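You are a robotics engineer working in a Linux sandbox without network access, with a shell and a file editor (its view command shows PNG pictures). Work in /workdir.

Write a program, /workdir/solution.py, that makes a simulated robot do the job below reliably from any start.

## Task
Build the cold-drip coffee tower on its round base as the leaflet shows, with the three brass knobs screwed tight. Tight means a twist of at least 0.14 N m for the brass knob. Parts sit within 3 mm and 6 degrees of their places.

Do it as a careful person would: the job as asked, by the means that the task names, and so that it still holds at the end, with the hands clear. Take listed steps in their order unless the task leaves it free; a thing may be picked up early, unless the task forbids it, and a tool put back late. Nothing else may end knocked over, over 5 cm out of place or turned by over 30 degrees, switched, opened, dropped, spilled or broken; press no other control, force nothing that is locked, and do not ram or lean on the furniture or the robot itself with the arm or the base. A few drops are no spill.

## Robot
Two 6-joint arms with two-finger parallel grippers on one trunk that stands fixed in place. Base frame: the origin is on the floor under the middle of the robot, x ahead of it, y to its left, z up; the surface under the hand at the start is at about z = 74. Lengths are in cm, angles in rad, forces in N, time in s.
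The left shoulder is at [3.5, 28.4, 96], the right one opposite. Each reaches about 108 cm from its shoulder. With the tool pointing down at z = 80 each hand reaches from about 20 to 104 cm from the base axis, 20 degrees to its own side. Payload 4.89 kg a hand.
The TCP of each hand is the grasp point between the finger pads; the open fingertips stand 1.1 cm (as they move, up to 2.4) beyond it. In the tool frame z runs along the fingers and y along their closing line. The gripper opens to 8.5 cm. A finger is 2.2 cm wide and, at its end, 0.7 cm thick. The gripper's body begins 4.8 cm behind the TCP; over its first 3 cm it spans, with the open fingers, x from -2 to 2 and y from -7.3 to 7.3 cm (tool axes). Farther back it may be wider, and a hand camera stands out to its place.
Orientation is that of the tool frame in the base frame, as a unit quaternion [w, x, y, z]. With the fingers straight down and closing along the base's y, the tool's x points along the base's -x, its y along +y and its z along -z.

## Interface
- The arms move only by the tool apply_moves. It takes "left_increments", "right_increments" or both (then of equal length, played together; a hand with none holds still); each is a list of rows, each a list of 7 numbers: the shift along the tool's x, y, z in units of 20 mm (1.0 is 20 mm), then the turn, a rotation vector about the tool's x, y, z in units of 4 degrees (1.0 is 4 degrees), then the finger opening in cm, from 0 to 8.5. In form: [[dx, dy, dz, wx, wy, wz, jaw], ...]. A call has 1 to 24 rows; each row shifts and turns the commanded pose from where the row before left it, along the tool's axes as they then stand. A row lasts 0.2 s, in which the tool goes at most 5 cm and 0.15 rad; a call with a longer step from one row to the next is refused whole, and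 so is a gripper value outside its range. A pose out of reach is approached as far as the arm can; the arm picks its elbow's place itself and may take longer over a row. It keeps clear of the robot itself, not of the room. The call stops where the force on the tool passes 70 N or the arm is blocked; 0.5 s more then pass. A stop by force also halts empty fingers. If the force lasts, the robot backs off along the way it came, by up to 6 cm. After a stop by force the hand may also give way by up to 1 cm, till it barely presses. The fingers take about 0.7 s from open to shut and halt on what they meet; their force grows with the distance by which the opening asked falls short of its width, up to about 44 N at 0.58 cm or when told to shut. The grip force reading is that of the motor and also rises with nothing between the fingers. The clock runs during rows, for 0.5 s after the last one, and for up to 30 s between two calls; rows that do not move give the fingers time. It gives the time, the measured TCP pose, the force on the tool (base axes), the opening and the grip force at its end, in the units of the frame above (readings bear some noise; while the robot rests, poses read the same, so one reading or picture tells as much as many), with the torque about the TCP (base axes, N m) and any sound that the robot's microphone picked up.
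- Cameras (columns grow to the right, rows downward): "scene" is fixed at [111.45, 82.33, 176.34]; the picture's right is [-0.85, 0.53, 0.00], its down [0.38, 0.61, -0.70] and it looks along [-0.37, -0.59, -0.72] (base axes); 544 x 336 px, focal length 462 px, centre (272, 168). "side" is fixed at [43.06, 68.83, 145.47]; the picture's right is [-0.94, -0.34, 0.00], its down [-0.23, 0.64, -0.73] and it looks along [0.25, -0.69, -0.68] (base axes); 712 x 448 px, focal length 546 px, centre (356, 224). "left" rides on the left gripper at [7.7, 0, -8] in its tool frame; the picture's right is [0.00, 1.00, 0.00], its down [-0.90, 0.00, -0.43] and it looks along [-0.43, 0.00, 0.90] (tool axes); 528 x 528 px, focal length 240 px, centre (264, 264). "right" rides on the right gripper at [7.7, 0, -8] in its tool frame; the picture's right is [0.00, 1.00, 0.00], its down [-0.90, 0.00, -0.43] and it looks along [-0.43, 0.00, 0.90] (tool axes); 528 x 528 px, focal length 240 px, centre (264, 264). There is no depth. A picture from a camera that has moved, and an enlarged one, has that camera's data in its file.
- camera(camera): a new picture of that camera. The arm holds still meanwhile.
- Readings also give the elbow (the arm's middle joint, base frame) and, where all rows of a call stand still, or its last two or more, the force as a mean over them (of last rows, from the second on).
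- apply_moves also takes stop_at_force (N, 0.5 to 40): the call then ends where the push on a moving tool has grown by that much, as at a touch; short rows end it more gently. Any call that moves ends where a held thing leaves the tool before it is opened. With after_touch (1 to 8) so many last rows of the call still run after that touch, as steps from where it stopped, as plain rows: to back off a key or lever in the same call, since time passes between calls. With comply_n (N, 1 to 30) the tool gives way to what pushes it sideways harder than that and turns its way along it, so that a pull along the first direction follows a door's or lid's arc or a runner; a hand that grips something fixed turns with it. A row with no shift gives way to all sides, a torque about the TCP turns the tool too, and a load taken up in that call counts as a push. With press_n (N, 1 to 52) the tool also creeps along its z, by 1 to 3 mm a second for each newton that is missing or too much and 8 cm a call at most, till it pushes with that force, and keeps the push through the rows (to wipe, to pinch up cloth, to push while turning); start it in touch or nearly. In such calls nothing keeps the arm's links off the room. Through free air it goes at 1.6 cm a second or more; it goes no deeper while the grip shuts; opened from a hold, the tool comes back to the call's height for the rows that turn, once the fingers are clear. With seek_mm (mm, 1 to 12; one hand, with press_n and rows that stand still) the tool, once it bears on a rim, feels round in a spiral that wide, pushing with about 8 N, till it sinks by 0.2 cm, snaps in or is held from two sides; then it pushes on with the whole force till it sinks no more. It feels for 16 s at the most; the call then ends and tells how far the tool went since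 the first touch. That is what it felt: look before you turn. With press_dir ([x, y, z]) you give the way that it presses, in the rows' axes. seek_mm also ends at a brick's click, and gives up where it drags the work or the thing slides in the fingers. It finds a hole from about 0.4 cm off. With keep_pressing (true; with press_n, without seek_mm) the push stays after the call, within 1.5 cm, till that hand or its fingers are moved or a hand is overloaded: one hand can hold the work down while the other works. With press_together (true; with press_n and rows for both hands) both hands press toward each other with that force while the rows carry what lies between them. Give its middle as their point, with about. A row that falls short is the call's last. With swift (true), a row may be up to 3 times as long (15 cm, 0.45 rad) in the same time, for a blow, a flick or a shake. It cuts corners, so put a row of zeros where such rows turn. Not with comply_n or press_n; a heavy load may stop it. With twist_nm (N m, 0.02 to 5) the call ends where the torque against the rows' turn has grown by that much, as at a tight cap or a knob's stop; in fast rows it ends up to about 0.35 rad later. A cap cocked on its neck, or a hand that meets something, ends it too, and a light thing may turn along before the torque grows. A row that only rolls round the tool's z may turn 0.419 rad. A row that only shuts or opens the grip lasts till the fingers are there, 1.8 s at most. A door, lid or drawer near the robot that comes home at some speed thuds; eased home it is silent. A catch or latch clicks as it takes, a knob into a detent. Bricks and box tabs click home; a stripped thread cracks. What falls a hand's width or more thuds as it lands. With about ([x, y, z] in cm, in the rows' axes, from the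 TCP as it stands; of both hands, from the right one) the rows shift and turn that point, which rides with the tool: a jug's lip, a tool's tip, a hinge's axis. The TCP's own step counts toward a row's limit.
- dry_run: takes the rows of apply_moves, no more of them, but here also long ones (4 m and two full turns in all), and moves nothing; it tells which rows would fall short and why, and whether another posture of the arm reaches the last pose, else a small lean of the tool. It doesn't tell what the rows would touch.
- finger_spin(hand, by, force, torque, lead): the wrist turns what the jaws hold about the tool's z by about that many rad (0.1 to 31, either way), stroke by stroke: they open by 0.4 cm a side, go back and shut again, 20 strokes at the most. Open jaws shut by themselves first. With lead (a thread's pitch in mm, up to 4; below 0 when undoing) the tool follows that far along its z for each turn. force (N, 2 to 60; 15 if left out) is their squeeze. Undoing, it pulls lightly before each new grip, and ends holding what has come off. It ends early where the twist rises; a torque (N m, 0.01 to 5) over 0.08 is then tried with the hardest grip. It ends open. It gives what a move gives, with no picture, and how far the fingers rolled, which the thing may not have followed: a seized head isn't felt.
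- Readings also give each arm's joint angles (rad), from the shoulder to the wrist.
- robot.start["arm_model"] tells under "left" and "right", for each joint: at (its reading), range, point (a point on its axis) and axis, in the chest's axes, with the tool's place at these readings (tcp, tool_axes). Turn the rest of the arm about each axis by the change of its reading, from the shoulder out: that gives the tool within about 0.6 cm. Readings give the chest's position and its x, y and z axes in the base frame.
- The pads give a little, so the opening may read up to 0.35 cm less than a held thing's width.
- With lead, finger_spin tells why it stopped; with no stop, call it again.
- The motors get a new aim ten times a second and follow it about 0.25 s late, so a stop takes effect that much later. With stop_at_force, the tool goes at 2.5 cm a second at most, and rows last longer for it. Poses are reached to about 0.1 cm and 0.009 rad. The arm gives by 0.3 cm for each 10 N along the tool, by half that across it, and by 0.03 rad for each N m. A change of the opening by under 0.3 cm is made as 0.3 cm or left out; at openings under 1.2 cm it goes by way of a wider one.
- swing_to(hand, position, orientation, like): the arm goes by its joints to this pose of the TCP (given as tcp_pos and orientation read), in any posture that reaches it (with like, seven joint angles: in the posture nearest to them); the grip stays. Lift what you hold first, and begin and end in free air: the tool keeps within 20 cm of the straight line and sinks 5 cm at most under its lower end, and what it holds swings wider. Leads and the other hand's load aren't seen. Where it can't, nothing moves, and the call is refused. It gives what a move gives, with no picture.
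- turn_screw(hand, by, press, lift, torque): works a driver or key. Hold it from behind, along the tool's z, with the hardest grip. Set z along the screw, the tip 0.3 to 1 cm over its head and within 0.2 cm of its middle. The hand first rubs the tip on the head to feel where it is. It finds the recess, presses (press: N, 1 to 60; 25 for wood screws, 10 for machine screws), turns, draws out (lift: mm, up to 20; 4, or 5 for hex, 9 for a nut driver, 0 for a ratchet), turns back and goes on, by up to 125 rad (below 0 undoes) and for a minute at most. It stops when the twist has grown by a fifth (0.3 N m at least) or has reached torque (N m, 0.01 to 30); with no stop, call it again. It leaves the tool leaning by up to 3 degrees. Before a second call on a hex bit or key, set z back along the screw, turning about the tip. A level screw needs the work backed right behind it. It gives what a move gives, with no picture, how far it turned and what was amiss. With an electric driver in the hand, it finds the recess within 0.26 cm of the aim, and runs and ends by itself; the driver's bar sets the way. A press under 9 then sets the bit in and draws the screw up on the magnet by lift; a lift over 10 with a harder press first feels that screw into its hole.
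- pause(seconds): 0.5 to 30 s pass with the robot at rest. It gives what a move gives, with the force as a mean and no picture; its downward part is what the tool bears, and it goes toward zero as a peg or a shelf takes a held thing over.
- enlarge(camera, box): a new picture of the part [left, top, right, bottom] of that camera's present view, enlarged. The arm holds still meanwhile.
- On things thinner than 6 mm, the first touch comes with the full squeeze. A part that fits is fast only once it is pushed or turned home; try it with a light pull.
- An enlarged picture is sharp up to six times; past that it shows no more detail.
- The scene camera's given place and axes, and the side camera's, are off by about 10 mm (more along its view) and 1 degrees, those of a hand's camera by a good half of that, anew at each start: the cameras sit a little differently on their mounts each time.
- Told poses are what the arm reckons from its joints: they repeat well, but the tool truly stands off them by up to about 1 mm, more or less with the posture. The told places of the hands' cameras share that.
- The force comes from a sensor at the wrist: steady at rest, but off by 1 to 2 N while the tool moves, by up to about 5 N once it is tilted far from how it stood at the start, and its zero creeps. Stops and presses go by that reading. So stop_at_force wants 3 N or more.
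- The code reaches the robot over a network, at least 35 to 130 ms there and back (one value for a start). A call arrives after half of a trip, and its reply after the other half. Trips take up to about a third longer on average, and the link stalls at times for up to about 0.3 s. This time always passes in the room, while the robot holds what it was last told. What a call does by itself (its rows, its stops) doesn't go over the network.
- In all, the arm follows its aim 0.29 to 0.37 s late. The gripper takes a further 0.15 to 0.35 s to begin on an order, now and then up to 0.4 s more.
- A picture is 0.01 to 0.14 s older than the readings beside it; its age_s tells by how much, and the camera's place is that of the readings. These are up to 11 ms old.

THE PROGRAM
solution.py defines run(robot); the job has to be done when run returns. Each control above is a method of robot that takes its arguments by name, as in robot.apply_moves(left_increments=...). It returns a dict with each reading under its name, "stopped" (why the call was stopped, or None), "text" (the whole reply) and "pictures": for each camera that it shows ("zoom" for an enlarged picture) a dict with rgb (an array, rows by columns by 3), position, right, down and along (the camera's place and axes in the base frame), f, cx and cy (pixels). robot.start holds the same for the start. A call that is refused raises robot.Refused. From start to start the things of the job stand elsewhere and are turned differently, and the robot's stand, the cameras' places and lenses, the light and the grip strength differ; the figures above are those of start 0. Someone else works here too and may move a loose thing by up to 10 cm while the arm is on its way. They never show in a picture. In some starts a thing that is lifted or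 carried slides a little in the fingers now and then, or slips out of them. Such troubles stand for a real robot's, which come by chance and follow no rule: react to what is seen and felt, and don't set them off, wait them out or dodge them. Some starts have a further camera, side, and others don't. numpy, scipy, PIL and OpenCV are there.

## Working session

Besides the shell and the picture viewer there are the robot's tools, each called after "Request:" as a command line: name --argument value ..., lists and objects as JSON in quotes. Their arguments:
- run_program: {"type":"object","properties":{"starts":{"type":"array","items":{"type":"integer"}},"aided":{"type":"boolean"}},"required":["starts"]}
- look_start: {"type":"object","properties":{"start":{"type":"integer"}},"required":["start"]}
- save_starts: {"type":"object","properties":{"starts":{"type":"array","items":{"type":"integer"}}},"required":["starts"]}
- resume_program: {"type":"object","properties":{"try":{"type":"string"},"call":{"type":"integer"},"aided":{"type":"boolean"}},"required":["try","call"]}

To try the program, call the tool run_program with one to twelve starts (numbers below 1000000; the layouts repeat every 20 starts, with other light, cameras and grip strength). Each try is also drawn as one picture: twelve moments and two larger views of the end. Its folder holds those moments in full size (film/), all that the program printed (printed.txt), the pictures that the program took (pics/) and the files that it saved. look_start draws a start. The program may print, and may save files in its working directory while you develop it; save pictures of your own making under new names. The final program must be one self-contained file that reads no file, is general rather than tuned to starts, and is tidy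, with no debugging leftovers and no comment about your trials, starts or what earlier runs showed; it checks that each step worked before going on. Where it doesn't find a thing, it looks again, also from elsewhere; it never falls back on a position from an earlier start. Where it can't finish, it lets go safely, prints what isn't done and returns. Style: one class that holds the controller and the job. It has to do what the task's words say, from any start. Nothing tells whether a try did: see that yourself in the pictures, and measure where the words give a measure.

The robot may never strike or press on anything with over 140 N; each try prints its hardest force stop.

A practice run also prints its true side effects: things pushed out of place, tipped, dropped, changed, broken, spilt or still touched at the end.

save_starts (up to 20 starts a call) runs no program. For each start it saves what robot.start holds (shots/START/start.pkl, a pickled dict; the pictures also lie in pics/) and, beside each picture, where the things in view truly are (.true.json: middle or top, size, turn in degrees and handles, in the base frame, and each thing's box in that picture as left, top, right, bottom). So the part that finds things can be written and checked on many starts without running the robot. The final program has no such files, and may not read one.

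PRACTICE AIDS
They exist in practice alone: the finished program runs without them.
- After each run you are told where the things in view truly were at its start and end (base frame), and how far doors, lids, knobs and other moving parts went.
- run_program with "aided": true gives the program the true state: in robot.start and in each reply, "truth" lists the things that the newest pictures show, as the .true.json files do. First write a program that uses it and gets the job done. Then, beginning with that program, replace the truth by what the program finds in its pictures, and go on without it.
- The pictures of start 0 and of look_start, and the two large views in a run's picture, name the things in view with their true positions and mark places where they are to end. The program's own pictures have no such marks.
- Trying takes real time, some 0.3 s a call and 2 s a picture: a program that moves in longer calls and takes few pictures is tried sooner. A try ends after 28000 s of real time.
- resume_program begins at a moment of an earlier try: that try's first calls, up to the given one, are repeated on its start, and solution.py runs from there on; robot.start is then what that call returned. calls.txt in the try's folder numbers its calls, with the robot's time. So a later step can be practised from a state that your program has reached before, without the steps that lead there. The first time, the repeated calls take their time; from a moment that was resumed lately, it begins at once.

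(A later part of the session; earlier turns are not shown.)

```bash
cd /workdir && sed -n 1,440p src/50_builder.py
```

```text
# ---------------------------------------------------------------- the job

SURE = 0.3                                      # the trust from which a sighting counts
LIKELY, CERTAIN = 0.38, 0.55                    # the trusts from which a search counts a sighting, and ends
MARGIN = 2.5                                    # kept from everything on the way
SURVEYS = ((57, 0), (64, -8), (48, 6))          # x and y of the rows of views over the table
STANDING = (0.4, 0.4, 0.01, 1e-4, 1e-4, 0.05)   # priors for fit
LEANING = (0.4, 0.4, 0.1, 0.02, 0.02, 0.05)
IN_TOWER = (0.3, 0.3, 0.1, 1e-4, 1e-4, 0.02)
LOOSE = (0.3, 0.3, 0.3, 0.04, 0.04, 0.04)
FIXED = (1e-4,) * 6
AROUND = [0 * Z, 0 * Z, *(radius * radial(angle + 9 * radius)   # where a part that catches is tried
                          for radius, count in ((0.07, 6), (0.14, 8), (0.22, 10)) for angle in socket_angles(count))]
WATCH_YAW = {"left": -1.3, "right": 1.3}
THREAD_PITCH = 0.1
ATTEMPTS = 10                                   # at each step
TIGHT = 0.2                                     # N m, for the knobs


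def pose_in(picture):
    axes = np.array([picture["right"], picture["down"], picture["along"]]).T
    return pose_of(picture["position"], Rotation.from_matrix(axes).as_matrix())


def viewpoint(hand, target, yaw, elevation, distance):
    """The tool pose from which a hand's camera faces a target; lower, if the arm cannot reach that."""
    for elevation in np.arange(elevation, 0, -0.05):
        axes = tool_axes(yaw, np.pi / 2 - CAMERA_PITCH - elevation)
        eye = target - distance * (np.cos(elevation) * radial(yaw) - np.sin(elevation) * Z)
        pose = pose_of(eye - axes @ CAMERA_PLACE, axes)
        if spare_reach(hand, pose)[0] > 1.5:
            break
    return pose


def standing(part):
    """A part of the tower with its prior and that prior's frame, for a joint fit."""
    return part, LOOSE if part.name == "valve stem" else IN_TOWER, part.pose


def is_cocked(part):
    return lean_of(part.pose) > (0.035 if part.form.sockets else 0.07)


def has_fallen(part):
    return lean_of(part.pose) > 0.3 and not part.form.sockets


class TowerBuilder:
    """Finds the parts with the hand cameras and sets them one by one: one hand works, the other watches.

    A step that goes wrong raises RuntimeError; the builder then takes stock and goes on from what it finds.
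    """

    def __init__(self, robot):
        self.robot, self.reading = robot, robot.start
        self.aim = {hand: self.tool(hand) for hand in HANDS}
        self.jaw = dict.fromkeys(HANDS, WIDE_OPEN)
        self.held = dict.fromkeys(HANDS)
        self.mount = dict.fromkeys(HANDS, np.eye(4))
        self.table_tint, self.clutter = {}, None
        self.middle = np.mean([self.aim[hand][1, 3] for hand in HANDS])
        self.tower = {}                         # the parts that are in place, by step number
        self.loose, self.rack, self.failed_grips = [], [], []
        self.wary = False                       # whether the arms go slowly and stop at a touch

    def built(self, *others):
        return [*self.tower.values(), *others]

    def things(self):
        return self.built(*self.loose, *self.rack)

    def steps_left(self):
        return [step for step in STEPS[1:] if step.number not in self.tower]

    def over_tower(self, place):
        return norm((place - self.tower[0].pose[:3, 3])[:2]) < SHAPES["base"].radius

    # ------------------------------------------------------------ moving

    def tool(self, hand):
        w, *vector = self.reading[hand + "_orientation"]
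        return pose_of(self.reading[hand + "_tcp_pos"], Rotation.from_quat([*vector, w]).as_matrix())

    def gap(self, hand):
        return min(self.reading[hand + "_finger_gap"], WIDE_OPEN)

    def balls(self, hand):
        return arm_balls(hand, self.tool(hand), self.gap(hand))

    def play(self, hand, poses, **options):
        """Takes a hand through poses, the first of which is its present aim; tells whether nothing stopped it."""
        rows = rows_through([*poses, poses[-1]], self.jaw[hand])
        for first in range(0, len(rows), 24):
            self.reading = self.robot.apply_moves(**{hand + "_increments": rows[first:first + 24]}, **options)
            if self.reading["stopped"]:
                break
        self.aim[hand] = self.tool(hand) if self.reading["stopped"] or "press_n" in options else poses[-1]
        part = self.held[hand]
        if part and (self.gap(hand) < HOLDS[part.name].width - 0.6 or "left the tool" in self.reading["text"]):
            self.held[hand] = None
            raise RuntimeError(f"the {part.name} slipped out of the fingers")
        return not self.reading["stopped"]

    def move(self, hand, *goals):
        """Moves a hand through free air on straight legs."""
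        poses = [self.aim[hand]]
        for goal in goals:
            poses += between(hand, poses[-1], goal, 4.5, eased=True)[1:]
        if not self.play(hand, poses, **({"stop_at_force": 15.0} if self.wary else {})):
            self.wary = True
            raise RuntimeError(f"the {hand} arm was stopped on its way")
        miss = inverse(self.tool(hand)) @ self.aim[hand]
        if norm(miss[:3, 3]) > 0.15 or norm(turn_vector(miss)) > 0.012:
            self.aim[hand] = self.tool(hand)

    def rise(self, hand, height):
        """Lifts a hand with what it holds, or off what it has let go, no further than its arm reaches."""
        while height > 0.5 and spare_reach(hand, shifted(self.aim[hand], height * Z))[0] < 0.2:
            height -= 0.5
        self.move(hand, shifted(self.aim[hand], height * Z) if self.held[hand] else drawn_back(self.aim[hand], height))

    def feel(self, hand, goal, step, force):
        """Takes a hand to a pose, or till it touches something; tells whether it went all the way."""
        return self.play(hand, between(hand, self.aim[hand], goal, step), stop_at_force=force)

    def feel_down(self, hand, depth, step, force):
        return self.feel(hand, shifted(self.aim[hand], -depth * Z), step, force)

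    def press(self, hand, force, poses=None):
        """Presses down with a hand, where it is or on its way through poses."""
        down = (-Z @ self.aim[hand][:3, :3]).tolist()
        self.play(hand, poses or [self.aim[hand]] * 5, press_n=force, press_dir=down)

    def steer(self, hand, goal):
        """Brings the held part to a pose, and makes up for what the arm then misses it by."""
        in_tool = self.held[hand].in_tool
        self.move(hand, goal @ inverse(in_tool))
        for _ in range(3):
            miss = (goal - self.tool(hand) @ in_tool)[:3, 3]
            if norm(miss[:2]) > 0.035:
                self.play(hand, [self.aim[hand], shifted(self.aim[hand], 0.8 * miss)])

    def set_jaw(self, hand, gap):
        self.jaw[hand] = float(min(gap, WIDE_OPEN))
        self.play(hand, [self.aim[hand]])

    def travel(self, hand, goal, jaw=None):
        """Takes a hand to a pose, and its fingers to an opening: on the way, unless they start in a tight spot."""
        jaw = self.jaw[hand] if jaw is None else jaw
        if self.room(hand, self.aim[hand], jaw)[0] > 0.8:
            self.jaw[hand] = jaw
        self.move(hand, *self.way_to(hand, goal))
        if self.jaw[hand] != jaw:
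            self.set_jaw(hand, jaw)

    def room(self, hand, poses, gap):
        """How far an arm and what it holds would be from everything else, for each of poses."""
        part = self.held[hand]
        load = carry(part.in_tool, part.form.edges[::9, :3]) if part else ()
        return clearance(*arm_balls(hand, poses, gap, load), self.things(), self.balls(OTHER[hand]))

    def way_through(self, hand, stops):
        """A way with whether it can be gone at all, and by how much it keeps clearer of everything than it should."""
        poses = np.array([p for leg in zip([self.aim[hand], *stops], stops) for p in between(hand, *leg, 2.0)])
        gaps, reach = self.room(hand, poses, max(self.gap(hand), self.jaw[hand])), spare_reach(hand, poses)
        wanted = np.min([gaps[i] - 0.1 + 0.25 * norm(poses[:, :3, 3] - poses[i, :3, 3]) for i in (0, -1)], 0)
        slack = min((gaps - np.minimum(wanted, MARGIN)).min(), 3 * (reach.min() - min(1.0, reach[0], reach[-1])))
        return Record(stops=stops, slack=slack, passable=gaps.min() > min(0.2, wanted.min() - 0.2) and slack > -3)

    def way_to(self, hand, goal):
        """The stops on the lowest way to a pose that keeps well clear of everything."""
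        ways = []
        for vias in detours(hand, (self.aim[hand], goal)):
            ways.append(self.way_through(hand, [*vias, goal]))
            if ways[-1].slack >= 0:
                break
        best = max(ways, key=lambda way: (way.passable, way.slack))
        if not best.passable:
            raise RuntimeError(f"there is no clear way for the {hand} hand")
        return best.stops

    def bring_near(self, hand):
        """Carries the held part low to the side of the tower, so that it goes up far from the table's edge."""
        for stops in low_ways(hand, self.aim[hand], self.tower[0].pose[:3, 3]):
            shaft = [shifted(stops[-1], height * Z) for height in range(0, 30, 2)]
            roomy = self.room(hand, shaft, self.gap(hand)).min() > MARGIN and spare_reach(hand, stops[-1])[0] > 2
            if roomy and self.way_through(hand, stops).slack >= 0:
                self.move(hand, *stops)
                return

    def rest(self, hands=HANDS):
        """Takes empty hands well away from the tower, each to its own side."""
        for hand in hands:
            if not self.held[hand]:
                self.travel(hand, pose_of((55, self.middle + 36 * SIDE[hand], TABLE + 42), DOWN))

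    def watch_pose(self, hand, height):
        target = np.array([*self.tower[0].pose[:2, 3], height])
        above = max(14.0, TABLE + 29 - height)
        return viewpoint(hand, target, WATCH_YAW[hand], np.arctan2(above, 33), np.hypot(above, 33))

    def watch(self, hand, height):
        """Puts a hand out of the way, at its own side, where its camera faces the tower at a height."""
        pose = self.watch_pose(hand, height)
        if norm(pose[:3, 3] - self.aim[hand][:3, 3]) > 3:
            self.travel(hand, pose, WIDE_OPEN)

    # ------------------------------------------------------------ looking

    def look(self, hand, points=None, box=(0, 0, PICTURE_SIZE, PICTURE_SIZE)):
        """A view from a hand's camera, enlarged to take in points or a box of its picture."""
        if points is not None:
            eye = Record(pose=self.tool(hand) @ CAMERA @ self.mount[hand], f=FOCAL_LENGTH, middle=PICTURE_SIZE / 2)
            pixels = np.clip(project(eye, points), 0, PICTURE_SIZE)
            size = int(np.clip(np.ptp(pixels, axis=0).max(), PICTURE_SIZE / 6, PICTURE_SIZE))
            corner = np.clip((pixels.min(0) + pixels.max(0) - size) // 2, 0, PICTURE_SIZE - size)
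            box = (*corner, *(corner + size))
        picture = self.robot.enlarge(camera=hand, box=[int(edge) for edge in box])["pictures"]["zoom"]
        return Record(hand=hand, image=colour_planes(picture["rgb"]), told=pose_in(picture),
                      pose=pose_in(picture) @ self.mount[hand], f=picture["f"],
                      middle=np.array([picture["cx"], picture["cy"]]), tool=self.tool(hand), gap=self.gap(hand),
                      other_arm=self.balls(OTHER[hand]), table=self.table_tint.get(hand))

    def look_at(self, hand, parts, border):
        points = np.vstack([carry(part.pose, part.form.edges[:, :3]) for part in parts])
        return self.look(hand, np.vstack([points + nudge for nudge in ball_round(0, border)]))

    def survey(self, x, y):
        """Views of the whole table from high above, in a row across it."""
        def station(hand, offset):
            place = np.array([x, self.middle + y + offset, TABLE + 51])
            poses = [pose_of(place - back * X, tool_axes(0, 0.14)) for back in range(20)]
            return next((pose for pose in poses if spare_reach(hand, pose)[0] > 1.5), poses[-1])

        views = []
        self.travel("left", station("left", 38), WIDE_OPEN)
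        for hand, offsets in (("right", (-12, -30, -48)), ("left", (38, 22, 6))):
            for offset in offsets:
                self.travel(hand, station(hand, offset), WIDE_OPEN)
                views.append(self.look(hand, box=(110, 0, 418, 308)))
            tint = self.table_tint.setdefault(hand, table_tint(views[-3:]))
            for view in views[-3:]:
                view.table = tint
        return views

    def whole_table(self):
        return level_grid((70, self.middle - 5), (38, 72))

    def find_base(self):
        """Finds the base and calibrates both hand cameras on it; returns the views of the table."""
        for x, y in SURVEYS:
            views, grid = self.survey(x, y), self.whole_table()
            rough = {hand: sightings_of([view for view in views if view.hand == hand], "base", grid, TABLE, 3)
                     for hand in HANDS}
            if all(found and found[0][0] > SURE for found in rough.values()):
                bases = [self.calibrate(hand, rough[hand][0][1], views) for hand in HANDS]
                if all(base.trust > 0.6 for base in bases) and norm(bases[0].pose[:3, 3] - bases[1].pose[:3, 3]) < 0.6:
                    self.tower = {0: bases[1]}
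                    self.clutter = clutter_map(views, self.whole_table())
                    return views
        raise RuntimeError("the base was not found")

    def calibrate(self, hand, rough, survey):
        top = np.array([*rough[:2, 3], TABLE + SHAPES["base"].height])
        views = showing([view for view in survey if view.hand == hand], SHAPES["base"], rough)
        for yaw, elevation, distance in ((-1.3, 1.12, 32), (0, 0.8, 36), (0, 1.33, 32), (1.3, 1.12, 32)):
            self.travel(hand, viewpoint(hand, top, heading(hand, top) + yaw * SIDE[hand], elevation, distance))
            views.append(self.look(hand, top + 10.5 * radial(socket_angles(12))))
        self.middle = top[1]
        self.rest([hand])
        self.mount[hand], pose, quality = fit_mount(views, rough)
        for view in survey:
            view.pose = view.told @ self.mount[view.hand]
        return part_at("base", upright([*pose[:2, 3], TABLE], yaw_of(pose)), quality)

    def missing(self):
        """The parts of the steps to come whose places are not known."""
        names = [step.name for step in self.steps_left()]
        for part in self.loose:
            names.remove(part.name)
        return names

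    def is_free(self, part):
        rim = carry(part.pose, (part.form.radius - 0.6) * radial(socket_angles(12)) + part.form.height / 2 * Z)
        return all(norm(rim[:, :2] - thing.pose[:2, 3]).min() > thing.form.radius / (1.42 if thing.form.squares else 1)
                   for thing in self.things())

    def identify(self, views, grid):
        """Notes the missing parts that views show standing in a grid; returns the doubtful ones, the best first."""
        doubtful, found = [], [part_at(name, pose, trust) for name in set(self.missing()) if not in_rack(name)
                               for trust, pose in sightings_of(views, name, grid, TABLE, 3 if "shelf" in name else 6)]
        for part in sorted(found, key=lambda part: -part.trust):
            if part.name in self.missing() and self.is_free(part):
                (self.loose if part.trust > SURE else doubtful).append(part)
        return doubtful

    def read_layout(self, views):
        """Notes the rack and the parts as they were laid out, with a closer look at the doubtful ones."""
        grid = self.whole_table()
        if not self.rack:
            blocks, parts = rack_parts(views, grid)
            if parts[0].trust > LIKELY:
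                self.rack, self.loose = blocks, self.loose + parts
        for part in self.identify(views, grid):
            if part.trust > SURE / 3 and part.name in self.missing() and self.is_free(part):
                place = part.pose[:3, 3]
                self.identify(self.views_of(place, 6 + part.form.height / 2), level_grid(place[:2], (9, 9)))
        for part in self.loose:
            self.clutter[norm((grid - middle_of(part))[..., :2]) < spread_of(part) + 1] = bool(part.form.sockets)

    def views_of(self, place, radius):
        """Views of a place from three sides, with as little as can be in their way."""
        hand, target, views = "left" if place[1] > self.middle else "right", place + 2 * Z, []
        self.watch(OTHER[hand], TABLE + 20)
        facing = heading(hand, target) + 0.8 * np.clip((place[1] - self.middle) / 55, -1, 1) ** 3
        probes = target + 0.4 * radius * radial(socket_angles(8))

        def merit(pose):
            lines = sight_lines(probes, carry(pose, CAMERA_PLACE))
            depths = [depth_in(thing.form, carry(inverse(thing.pose), lines)) for thing in self.things()]
            return min(self.room(hand, pose, WIDE_OPEN)[0], MARGIN) - np.mean(np.max(depths, (0, 2)) > 0)

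        for side in (-1.1, 0.0, 1.1):
            poses = [viewpoint(hand, target, facing + side + aside, elevation, distance)
                     for distance, elevation, aside in product((38, 46, 54), (1.0, 1.25, 0.6), (0.0, -0.35, 0.35))]
            self.travel(hand, max(poses, key=merit), WIDE_OPEN)
            views.append(self.look(hand, ball_round(target, radius)))
        return views

    def look_near(self, name, place, offsets=(0 * Z,)):
        """The best sighting of a part, in any pose, near a place or near offsets from it."""
        views = self.views_of(place, 6 + max(SHAPES[name].height / 2, SHAPES[name].radius, *map(norm, offsets)))
        return surest(stray_near(views, name, place + offset, self.things()) for offset in offsets)

    def find_again(self, part):
        """Sees how a loose part lies that has just been moved."""
        self.loose = without(self.loose, part)
        part = self.look_near(part.name, np.append(middle_of(part)[:2], body_of(part)[:, 2].min()))
        if part.trust < LIKELY:
            raise RuntimeError(f"the {part.name} did not stay where it was put")
        self.loose.append(part)

    def sightings(self, name, views):
        """Sightings of a part, one look after another: where views of the table suggest, then on the shelves."""
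        for place in leads(views, SHAPES[name], self.whole_table(), self.clutter, self.things(), 3):
            yield self.look_near(name, place)
        for shelf in [thing for thing in (*self.built()[::-1], *self.loose) if thing.form.sockets]:
            yield self.look_near(name, carry(shelf.pose, shelf.form.height * Z), square_corners(4.0, 0 * Z))

    def search(self, views):
        """Notes the missing parts wherever and however they lie, starting from views of the table."""
        for name in self.missing():
            best = part_at(name, None, 0.0)
            for part in self.sightings(name, views):
                best = surest((best, part))
                if best.trust > CERTAIN - 0.13 * best.form.glass:
                    break
            if best.trust > LIKELY:
                self.loose.append(best)

    def uncover(self):
        """Moves a propped-up shelf aside, if a low part is missing that may be under it; tells whether it did."""
        shelves = [part for part in self.loose if part.form.sockets and part.pose[2, 3] > TABLE + 0.4]
        low = any(SHAPES[name].height < 2.5 and not SHAPES[name].sockets for name in self.missing())
        return low and any(self.relocate(shelf) for shelf in shelves)

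    def find_parts(self, views, find):
        """Looks till all parts of the steps to come are found: from several places, and under the shelves."""
        for attempt, station in enumerate((*SURVEYS, SURVEYS[0])):
            if self.missing() and (attempt < len(SURVEYS) or self.uncover()):
                find(views or self.survey(*station))
                views = None
                if attempt == 1:
                    self.uncover()

    def refit(self, hand, part):
        """Takes a close look at a loose part; tells whether it is still there."""
        views, others = [self.look_at(hand, [part], 1.5)], without(self.things(), part)
        if part.form.sockets:
            pose, part.trust = fit_shelf(views, part.form, part.pose, others)
        else:
            level = abs(body_of(part)[:, 2].min() - TABLE) < 0.1 or part.form.squares and not has_fallen(part)
            pose, part.trust = fit(views, part.form, part.pose, STANDING if level else LEANING, screens=others)
        if part.trust > SURE:
            part.pose = pose
        return part.trust > SURE

    def find_tower(self):
        """Makes sure of where the base stands; if it has moved, finds it again with all that is on it."""
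        base, views = self.tower[0], []
        for hand in (hand for hand in HANDS if not self.held[hand]):
            self.watch(hand, TABLE + 12)
            views.append(self.look(hand, ball_round(base.pose[:3, 3], 18)))
            pose, trust = fit(views[-1:], base.form, base.pose, STANDING, screens=without(self.things(), base))
            if trust > 0.55 and norm((pose - base.pose)[:3, 3]) < 0.5:
                return
        for trust, pose in sightings_of(views, "base", level_grid(base.pose[:2, 3], (12, 12)), TABLE, 2)[:1]:
            moves = [upright([*pose[:2, 3], TABLE], yaw) @ inverse(base.pose) for yaw in socket_angles(180)]
            move = max(moves, key=lambda move: sum(edge_equations(view, part.form, move @ part.pose, 0.2)[3].sum()
                                                   for part in self.built() if symmetry(part.form) for view in views))
            for part in self.built() if trust > SURE else ():
                part.pose = move @ part.pose

    def sight(self, hand, part, step):
        """Views of a part and its supports from both hands, made to agree on the supports."""
        supports = named(self.built(), step.support, step.guide)
        views = [self.look_at(h, [part, *supports], 1.2) for h in (hand, OTHER[hand])]
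        fit_jointly(*views, [standing(support) for support in supports], self.built(part))
        if np.mean([support.trust for support in supports]) < SURE:
            raise RuntimeError(f"the {step.support} is not where it stood")
        return views, supports

    def measure(self, hand, step, widely):
        """Finds how the held part sits in the fingers, and where its supports stand."""
        part, tool, tower = self.held[hand], self.tool(hand), self.built()
        part.pose = tool @ part.in_tool
        views, supports = self.sight(hand, part, step)
        pads = tool @ pose_of((tip_length(self.gap(hand)) - HOLDS[part.name].depth) * Z)
        prior = (0.3, 0.06, 0.3, 0.02, 0.03, 0.03) if part.form.sockets else (0.3, 0.06, 0.3, 0.005, 0.03, 0.005)
        if widely:
            clear = [view for view in views if len(seen_edges(view, part.form, part.pose, tower)[0]) > 15]
            poses = [fit(clear, part.form, pose, prior, (0.25, 0.15, 0.1), pads, tower)[0]
                     for pose in (part.pose, *slid_poses(clear, part, pads, tower, 3))]
            merits = [np.prod([fit([view], part.form, pose, FIXED, (0.1,), pads, tower)[1] for view in clear])
                      for pose in poses]
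            part.pose = poses[np.argmax(merits) if max(merits) > 1.1 * merits[0] else 0]
            if part.form.sockets:
                part.pose = fit_shelf(views, part.form, part.pose, tower)[0]
        fit_jointly(*views, [(part, prior, pads), *map(standing, supports)], [*tower, part], (0.2, 0.15, 0.1, 0.1))
        part.in_tool = inverse(tool) @ part.pose
        if part.trust < SURE:
            raise RuntimeError(f"the {part.name} has slid too far in the fingers")

    def check(self, hand, part, step):
        """Looks at a part that stands in the tower, and notes it as built in, as loose, or as missing."""
        views, supports = self.sight(hand, part, step)
        if part.form.sockets:
```

```bash
cd /workdir && sed -n 441,871p src/50_builder.py
```

```text
            part.pose = fit_shelf(views, part.form, part.pose, self.built())[0]
        fit_jointly(*views, [(part, LOOSE, pose_of(middle_of(part))), *map(standing, supports)], self.built(part))
        seat = seat_on(self.tower, step)
        error = inverse(seat) @ part.pose
        if part.trust > SURE and norm(error[:2, 3]) < step.play and abs(error[2, 3]) < 0.28 and not is_cocked(part):
            if part.name != "valve stem":
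                yaw = yaw_of(seat) + wrap(yaw_of(error), 2 * np.pi / max(symmetry(part.form), 1))
                part.pose = upright(part.pose[:3, 3], yaw)
            self.tower[step.number] = part
        elif part.trust > SURE:
            self.loose.append(part)

    def inspect(self):
        """Checks each part that stands free on the highest floor of the tower."""
        floor = max(number for number, part in self.tower.items() if part.form.sockets)
        for step in STEPS[floor + 1:]:
            if step.number in self.tower and step.name != "knob":
                for hand in HANDS:
                    self.watch(hand, self.tower[floor].pose[2, 3] + 10)
                part = self.tower.pop(step.number)
                if named(self.built(), step.support):
                    self.check("right", part, step)
                else:
                    self.loose.append(part)

    # ------------------------------------------------------------ planning

    def plan(self, part, goals, rise, things, grip_sets, margin=0.25):
        """Chooses a hand, a grip and one of goals, reached from rise above it, for a part; None if none will do."""
        goals, width, best = np.array(goals), HOLDS[part.name].width, Record(grade=-np.inf)
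        for grips, hand in product(grip_sets, HANDS):
            if best.grade > 15.7 - grips.costs.min():
                break
            watcher = arm_balls(OTHER[hand], self.watch_pose(OTHER[hand], goals[0, 2, 3]), WIDE_OPEN)
            around, tools = (without(things, part), watcher), part.pose @ grips.grips
            picks = grades(hand, tools, hover_height(part, tools), (width, grips.opening), *around, margin)
            picks -= 2 * grips.costs
            for failed in self.failed_grips:
                picks -= 8 * (norm(norm(tools - failed)[:, :3]) < 1.5)
            good = 0
            for index in np.argsort(-picks)[:min(np.isfinite(picks).sum(), 40)]:
                ends = goals @ grips.grips[index]
                hover = hover_height(part_at(part.name, goals[0]), ends[0])
                places = grades(hand, ends, rise if hover < 7 else hover, (width, width + 1.0), *around, 0.15)
                places += 2.5 * np.abs(ends[:, :3, int(part.name != "knob")] @ radial(WATCH_YAW[OTHER[hand]]))
                grade = (picks[index] + places.max()) / 2
                if grade > best.grade:
                    best = Record(grade=grade, hand=hand, part=part, grip=grips.grips[index],
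                                  opening=grips.opening, goal=goals[places.argmax()])
                good += np.isfinite(grade)
                if good == (6 if symmetry(part.form) else 1):
                    break
        return best if np.isfinite(best.grade) else None

    def plan_step(self, part, step, margin=0.25):
        """The plan for a part as that of a step, with things as they will stand by then."""
        tower, tops = built_up(self.tower, step), top_grips(part.name)
        things = [*tower.values(), *named(self.loose, *(later.name for later in STEPS[step.number:])), *self.rack]
        goals = ways_round(part.form, seat_on(tower, step))
        if has_fallen(part):
            choices = [slant_grips(part.name)] * (in_rack(part.name) + (part.name == "long post"))
        else:
            choices = (tops[:1], tops[1:2]) if part.name == "knob" else (tops,)
        for grip_sets in choices:
            plan = self.plan(part, goals, carry_height(step), things, grip_sets, margin)
            if plan:
                return plan
            if has_fallen(part) and part.name in EITHER_WAY_UP:
                part.pose = end_for_end(part)
        return None

    def free_spots(self, part):
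        """Places on the bare table, well away from everything, where a part could be put; the best first."""
        grid, radius = self.whole_table(), max(part.form.radius, has_fallen(part) * part.form.height / 2)
        score = 1 - 30 * ring_mean(self.clutter, 0, radius + 1.5) - 2 * ring_mean(self.clutter, 0, 14)
        score -= 0.006 * norm((grid - middle_of(part))[..., :2]) + (np.abs(grid[..., 1] - self.middle) > 50)
        for thing in self.things():
            apart = norm((grid - middle_of(thing))[..., :2]) - spread_of(thing) - radius
            score -= (apart < 2.5) + 0.02 * np.maximum(8 - apart, 0)
        return [place + TABLE * Z for place in peaks(score, grid, 16, 6.0)]

    def goals_for(self, part):
        """Sets of poses in which to put a part on the table: upright and at hand for its step, if a grip allows
        that; or leaning so that it drops upright; or lying so that the next grip can right it; or as it is."""
        name, form, spots = part.name, part.form, self.free_spots(part)

        def uprights(places):
            return [upright(place + 0.3 * Z, yaw) for place, yaw in product(places, socket_angles(18))]

        def can_be_righted(pose):
            if in_rack(name):
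                return self.plan_step(part_at(name, pose), named(self.steps_left(), name)[0], 0.7)
            return self.plan(part_at(name, pose), uprights(spots), 3.0, self.things(), slant_grips(name), 0.7)

        def lying(lean, suits=lambda pose: True):
            poses = (resting(form, turn(Z * yaw) @ turn(Y * lean), spot)
                     for spot, yaw in product(spots[:6], socket_angles(12)))
            return [way for pose in poses if suits(pose) for way in ways_round(form, pose)]

        if not in_rack(name):
            handy = (spot for spot in spots if self.plan_step(part_at(name, upright(spot)), last_step_for(name), 1.0))
            while few := list(islice(handy, 3)):
                yield uprights(few)
            if lean_of(part.pose) > 2.2:
                yield lying(1.3)
        if has_fallen(part):
            yield lying(np.pi / 2, can_be_righted)
            yield lying(np.pi if lean_of(part.pose) > 2.2 else np.pi / 2)

    def plan_drag(self, part):
        """Chooses a hand, the pose that puts its fingertips on a lying part, and a clear way to draw that."""
        others, best = without(self.things(), part), Record(grade=-np.inf)
        top, bodies = middle_of(part) + HOLDS[part.name].width / 2 * Z, np.vstack([body_of(thing) for thing in others])
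        tools = np.array([pose_of(top, tool_axes(yaw, tilt)) @ pose_of((-1.1 * np.sign(tilt), 0, -tip_length(0)))
                          for yaw, tilt in product(socket_angles(18), np.arange(-3, 4) / 4)])
        for shift in 10 * radial(bearing(part.pose[:3, 2]) + socket_angles(12 if part.form.squares else 2)):
            *way, end = (part_at(part.name, shifted(part.pose, share * shift)) for share in np.linspace(0.2, 1, 5))
            if any(overlaps(moved, others) for moved in (*way, end)):
                continue
            room = min(cdist(body_of(end)[:, :2], bodies[:, :2]).min(), 6.0)
            room -= 20 * self.clutter[norm((self.whole_table() - middle_of(end))[..., :2]) < spread_of(end)].mean()
            for hand in HANDS:
                watcher = arm_balls(OTHER[hand], self.watch_pose(OTHER[hand], TABLE), WIDE_OPEN)
                marks = room + np.min([grades(hand, pose_of(share * shift) @ tools, 3.0, (0, 0), others, watcher, 0.25)
                                       for share in np.linspace(0, 1, 4)], 0)
                if marks.max() > best.grade:
                    best = Record(grade=marks.max(), hand=hand, tool=tools[marks.argmax()], shift=shift)
        return best if np.isfinite(best.grade) else None

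    def relocate(self, part):
        """Moves a loose part to a free place, and rights it as far as it can; tells whether it found a way."""
        for goals in () if self.on_stud(part) else self.goals_for(part):
            plan = goals and self.plan(part, goals, 3.0, self.things(), top_grips(part.name) + slant_grips(part.name))
            if plan:
                self.watch(OTHER[plan.hand], TABLE)
                self.pick(plan)
                self.lift(plan.hand)
                self.set_down(plan.hand, plan.goal)
                return True
        return self.drag(part)

    def make_room(self):
        """Moves aside each part that lies on the tower, or that the tower would put out of reach, before its turn."""
        for part in sorted(self.loose, key=lambda part: -part.pose[2, 3]):
            near = norm((part.pose - self.tower[0].pose)[:2, 3]) < part.form.radius + 22
            if part.name != self.steps_left()[0].name and (
                    self.over_tower(middle_of(part))
                    or near and not in_rack(part.name) and not self.plan_step(part, last_step_for(part.name), 0.7)):
                self.relocate(part)

    # ------------------------------------------------------------ handling

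    def on_stud(self, part):
        """Whether a part is a knob that has taken a thread, so that it must not be pulled."""
        tips = [carry(post.pose, (post.form.height - 0.6) * Z) for post in named(self.built(), "short post")]
        return part.name == "knob" and any(norm(part.pose[:3, 3] - tip) < 0.7 for tip in tips)

    def pick(self, plan):
        """Takes hold of a loose part."""
        hand, part = plan.hand, plan.part
        hover = hover_height(part, part.pose @ plan.grip)
        self.travel(hand, drawn_back(part.pose @ plan.grip, hover), plan.opening)
        there = self.refit(hand, part)
        if there:
            self.move(hand, drawn_back(part.pose @ plan.grip, hover))
        self.loose = without(self.loose, part)
        if not there:
            raise RuntimeError(f"the {part.name} is not where it was")
        if self.feel(hand, part.pose @ plan.grip, 0.5, 6.0) and self.refit(hand, part):
            self.feel(hand, part.pose @ plan.grip, 0.3, 6.0)
        if norm((part.pose @ plan.grip - self.tool(hand))[:3, 3]) < 0.25 and part.trust > SURE:
            part.in_tool, part.origin = inverse(plan.grip), part.pose
            self.set_jaw(hand, 0.0)
            if abs(self.gap(hand) - HOLDS[part.name].width) < 0.4:
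                self.held[hand] = part
                return
        self.failed_grips.append(part.pose @ plan.grip)
        raise RuntimeError(f"the fingers did not get hold of the {part.name}")

    def lift(self, hand):
        """Lifts the held part clear of the table, the rack or the tower."""
        part = self.held[hand]
        part.pose, step = self.tool(hand) @ part.in_tool, last_step_for(part.name)
        if self.over_tower(middle_of(part)) and not has_fallen(part):
            seat = seat_on(built_up(self.tower, step), step)
            self.rise(hand, np.clip(carry_height(step) + (seat - part.pose)[2, 3], 0.5, carry_height(step)))
        else:
            self.rise(hand, 4.0)

    def let_go(self, hand, part):
        self.held[hand] = None
        self.set_jaw(hand, HOLDS[part.name].width + 1.0)
        self.rise(hand, hover_height(part, self.aim[hand]))

    def set_down(self, hand, goal):
        """Puts the held part on the table or in the rack, and sees how it ends up."""
        part = self.held[hand]
        racked = in_rack(part.name) and lean_of(goal) < 0.1
        self.travel(hand, shifted(goal @ inverse(part.in_tool), 3.5 * Z))
        for offset in AROUND[1:]:
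            self.steer(hand, shifted(goal, offset + 3.0 * Z))
            self.feel_down(hand, 3.8, 0.2, 4.0)
            if not racked or (self.tool(hand) @ part.in_tool - goal)[2, 3] < 0.6:
                break
        part.pose, self.wary = goal, False
        self.loose.append(part)
        self.let_go(hand, part)
        if not (racked and self.refit(hand, part)):
            self.rise(hand, 10.0)
            self.find_again(part)

    def drag(self, part):
        """Draws a lying part into the open under the shut fingertips; tells whether it found a way."""
        plan = has_fallen(part) and self.plan_drag(part)
        if not plan:
            return False
        hand = plan.hand
        self.watch(OTHER[hand], TABLE)
        self.travel(hand, shifted(plan.tool, 2.0 * Z), 0.0)
        self.feel_down(hand, 3.0, 0.2, 4.0)
        self.press(hand, 5.0, between(hand, self.aim[hand], shifted(self.aim[hand], plan.shift), 0.5))
        self.rise(hand, 12.0)
        part.pose = shifted(part.pose, plan.shift)
        self.find_again(part)
        return True

    def over(self, hand, step, height):
        """The pose upright over its seat, or over the top of its guide, that is nearest to the held part's."""
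        part, goal = self.held[hand], shifted(seat_on(self.tower, step), height * Z)
        for guide in named(self.built(), step.guide) if height > step.catches[0] else ():
            goal[:2, 3] = carry(guide.pose, guide.form.height * Z)[:2]
        off = yaw_of(inverse(goal) @ self.tool(hand) @ part.in_tool)
        return goal @ upright(0 * Z, off - wrap(off, 2 * np.pi / symmetry(part.form)) if symmetry(part.form) else off)

    def over_seat(self, hand, step):
        return (self.tool(hand) @ self.held[hand].in_tool - seat_on(self.tower, step))[2, 3]

    def align(self, hand, step, height, widely):
        """Brings the held part upright over its seat, by sight."""
        for _ in range(4):
            self.measure(hand, step, widely)
            goal = self.over(hand, step, height)
            error, widely = inverse(self.held[hand].pose) @ goal, False
            if norm(error[:3, 3]) < 0.4 and norm(turn_vector(error)) < 0.02:
                return
            self.move(hand, goal @ inverse(self.held[hand].in_tool))

    def enter(self, hand, step, level):
        """Eases the held part past a level at which it can catch; if it does, tries round about."""
        part = self.held[hand]
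        for count, offset in enumerate(AROUND):
            self.align(hand, step, level + 0.7, widely=count > 0 or level == step.catches[0])
            self.steer(hand, shifted(self.over(hand, step, level + 0.3), offset))
            passed = self.feel_down(hand, 1.3 if level > 2 else 0.9, 0.06, 5.0)
            if part.form.sockets or step.name == "knob" and self.over_seat(hand, step) > step.home:
                self.measure(hand, step, widely=True)
            if (passed or self.over_seat(hand, step) < step.home) and not is_cocked(part):
                return
            self.rise(hand, max(level + 0.6 - self.over_seat(hand, step), 0.4))
        raise RuntimeError(f"the {step.name} would not enter its seat")

    def insert(self, hand, step, goal):
        """Brings the held part over its seat, lowers it in, and pushes it home if it sticks."""
        above = shifted(goal @ inverse(self.held[hand].in_tool), carry_height(step) * Z)
        self.lift(hand)
        if above[2, 3] > self.aim[hand][2, 3] + 8:
            self.bring_near(hand)
        self.travel(hand, above)
        for level in step.catches:
            if self.over_seat(hand, step) > level + 0.9 and level != step.catches[0]:
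                self.feel_down(hand, self.over_seat(hand, step) - level - 0.7, 0.3, 5.0)
            self.enter(hand, step, level)
        if self.over_seat(hand, step) > step.home - 0.1:
            self.feel_down(hand, self.over_seat(hand, step) + 0.4, 0.15, 5.0)
        for force, height in ((12.0, step.home - 0.1), (25.0, step.home)):
            if self.over_seat(hand, step) > height:
                self.press(hand, force)
        if self.over_seat(hand, step) > step.home:
            self.measure(hand, step, widely=True)
        if self.over_seat(hand, step) > step.home:
            raise RuntimeError(f"the {step.name} would not go home")

    def screw(self, hand, step, grip):
        """Runs the held knob down its stud in long strokes of the wrist, then tightens it."""
        seat, height = seat_on(self.tower, step)[:3, 3], self.over_seat(hand, step)
        self.held[hand], first, spin = None, steering(hand, self.aim[hand])[5], steering(hand, grip)[5]
        yaws = heading(hand, seat) + np.linspace(2.6, -2.6, 14 if grip[2, 2] < -0.9999 else 38)
        yaws = [yaw for yaw in yaws if spare_reach(hand, upright(seat + height * Z, yaw - spin) @ grip)[0] > 0.6]
        stroke, sweep = [upright(seat, yaw - spin) @ grip for yaw in yaws], yaws[0] - yaws[-1]
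        start = inverse(pose_of(seat)) @ self.aim[hand]
        angles = np.arange(0, min(2.5, sweep / 2, first - yaws[-1]), 0.14)
        poses = [upright(seat - 0.08 * Z, -angle) @ start for angle in angles]
        self.jaw[hand] = HOLDS["knob"].width - 0.2
        self.play(hand, [self.aim[hand]] * 2 + poses, twist_nm=0.1)
        for _ in range(int(70 / sweep)):
            level = [shifted(pose, height * Z) for pose in stroke]
            self.jaw[hand] = HOLDS["knob"].width + 1.0
            here = np.argmin([norm(turn_vector(inverse(pose) @ self.aim[hand])) for pose in level])
            self.play(hand, [self.aim[hand], *between(hand, self.aim[hand], level[here], 1.0), *level[1:here][::-1]])
            self.move(hand, level[0])
            height = max(height - THREAD_PITCH * sweep / (2 * np.pi), -0.05)
            self.jaw[hand] = HOLDS["knob"].width - 0.2
            poses = [shifted(pose, height * Z) for pose in stroke]
            if not self.play(hand, [self.aim[hand]] * 2 + poses, twist_nm=0.1):
                break
            if self.gap(hand) < HOLDS["knob"].width - 0.12:
                raise RuntimeError("the knob came off its stud")
        self.set_jaw(hand, HOLDS["knob"].width + 1.0)
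        self.move(hand, shifted(stroke[len(stroke) // 2], height * Z))
        for _ in range(3):
            self.reading = self.robot.finger_spin(hand=hand, by=12.0, force=15.0, torque=TIGHT, lead=10 * THREAD_PITCH)
            self.aim[hand] = self.tool(hand)
            if "torque" in (self.reading["stopped"] or ""):
                return
        raise RuntimeError("the knob would not get tight")

    def see_posts(self, plan, step):
        """Looks at the posts that are to carry a shelf, from where the hand will hold it."""
        posts = named(self.built(), step.support)
        self.travel(plan.hand, shifted(plan.goal @ plan.grip, carry_height(step) * Z), WIDE_OPEN)
        view = self.look_at(plan.hand, posts, 0.8)
        for post in posts:
            pose, trust = fit([view], post.form, post.pose, STANDING, (0.3, 0.2, 0.15, 0.1),
                              screens=without(self.built(), post))
            post.pose = pose if trust > SURE else post.pose

    def build_in(self, plan, step):
        """Takes a step's part to its place in the tower, and checks that it sits there."""
        hand, part = plan.hand, plan.part
        self.watch(OTHER[hand], plan.goal[2, 3])
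        if part.form.sockets:
            self.see_posts(plan, step)
        self.pick(plan)
        try:
            if not self.on_stud(part):
                self.insert(hand, step, plan.goal)
        except RuntimeError:
            if not self.held[hand]:
                raise
            self.wary = True
            self.lift(hand)
            self.find_tower()
            self.watch(OTHER[hand], plan.goal[2, 3])
            self.insert(hand, step, shifted(plan.goal, (seat_on(self.tower, step) - plan.goal)[:3, 3]))
        part.pose = self.over(hand, step, 0.0)
        if step.name == "knob":
            self.screw(hand, step, plan.grip)
        self.let_go(hand, part)
        self.check(hand, part, step)
        if step.number not in self.tower:
            raise RuntimeError(f"the {part.name} does not sit in its place")
        self.wary = False

    def advance(self, step):
        """Builds a step's part in; if no hand can, moves it, or what is next to it, to a better place."""
        parts = named(self.loose, step.name)
        if not parts:
            raise RuntimeError(f"the {step.name} was not found")
        if SHAPES[step.name].sockets:
            self.inspect()
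            if self.steps_left()[0] is not step:
                raise RuntimeError(f"the {self.steps_left()[0].name} has left its place")
        astray = [part for part in parts if has_fallen(part) or self.over_tower(middle_of(part))]
        for group in (astray, without(parts, *astray)):
            plans = [plan for part in group if (plan := self.plan_step(part, step))]
            if plans:
                return self.build_in(max(plans, key=lambda plan: plan.grade), step)
            if any(self.relocate(part) for part in group):
                return None
        others = sorted(without(self.loose, *parts), key=lambda other: gap_between(other, parts[0]))
        in_the_way = [other for other in others[:2] if gap_between(other, parts[0]) < other.form.height + 4]
        if not any(self.relocate(other) for other in in_the_way):
            self.loose = without(self.loose, *parts)
            raise RuntimeError(f"neither hand can take the {step.name} to its place")

    # ------------------------------------------------------------ the whole

    def free_hands(self):
        """Puts what a hand holds back where it came from, and lifts the hands clear."""
        for hand, part in self.held.items():
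            if part:
                self.wary = True
                self.lift(hand)
                self.set_down(hand, part.origin)
            elif self.jaw[hand] < WIDE_OPEN:
                if self.jaw[hand] < self.gap(hand) - 0.1 or self.gap(hand) < 1:
                    self.set_jaw(hand, max(self.gap(hand) + 1.0, 3.0))
                self.rise(hand, 5.0)

    def take_stock(self):
        """Frees the hands, looks the tower over, and finds what has gone astray."""
        self.free_hands()
        self.find_tower()
        self.inspect()
        self.find_parts(None, self.search)
        name = self.steps_left()[0].name
        if not named(self.loose, name):
            raise LookupError(f"the {name} is nowhere to be seen")
        self.make_room()

    def build(self):
        views, attempts, troubled = self.find_base(), [0] * len(STEPS), False
        while self.steps_left():
            step = self.steps_left()[0]
            attempts[step.number] += 1
            if attempts[step.number] > ATTEMPTS:
                raise RuntimeError(f"the {step.name} could not be built in")
            try:
                if troubled:
                    self.take_stock()
                elif not self.loose:
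                    self.find_parts(views, self.read_layout)
                    self.make_room()
                troubled = False
                self.advance(self.steps_left()[0])
            except RuntimeError as trouble:
                troubled = True
                print(f"Looking again: {trouble}.")

    def run(self):
        for stage in (self.build, self.free_hands, self.rest):
            try:
                stage()
            except (RuntimeError, LookupError, self.robot.Refused) as trouble:
                print(f"Stopped: {trouble}.")
        names = [step.name for step in self.steps_left()]
        print(f"Not built in: {', '.join(names)}." if names else "The tower is built and its knobs are tight.")


def run(robot):
    TowerBuilder(robot).run()
```

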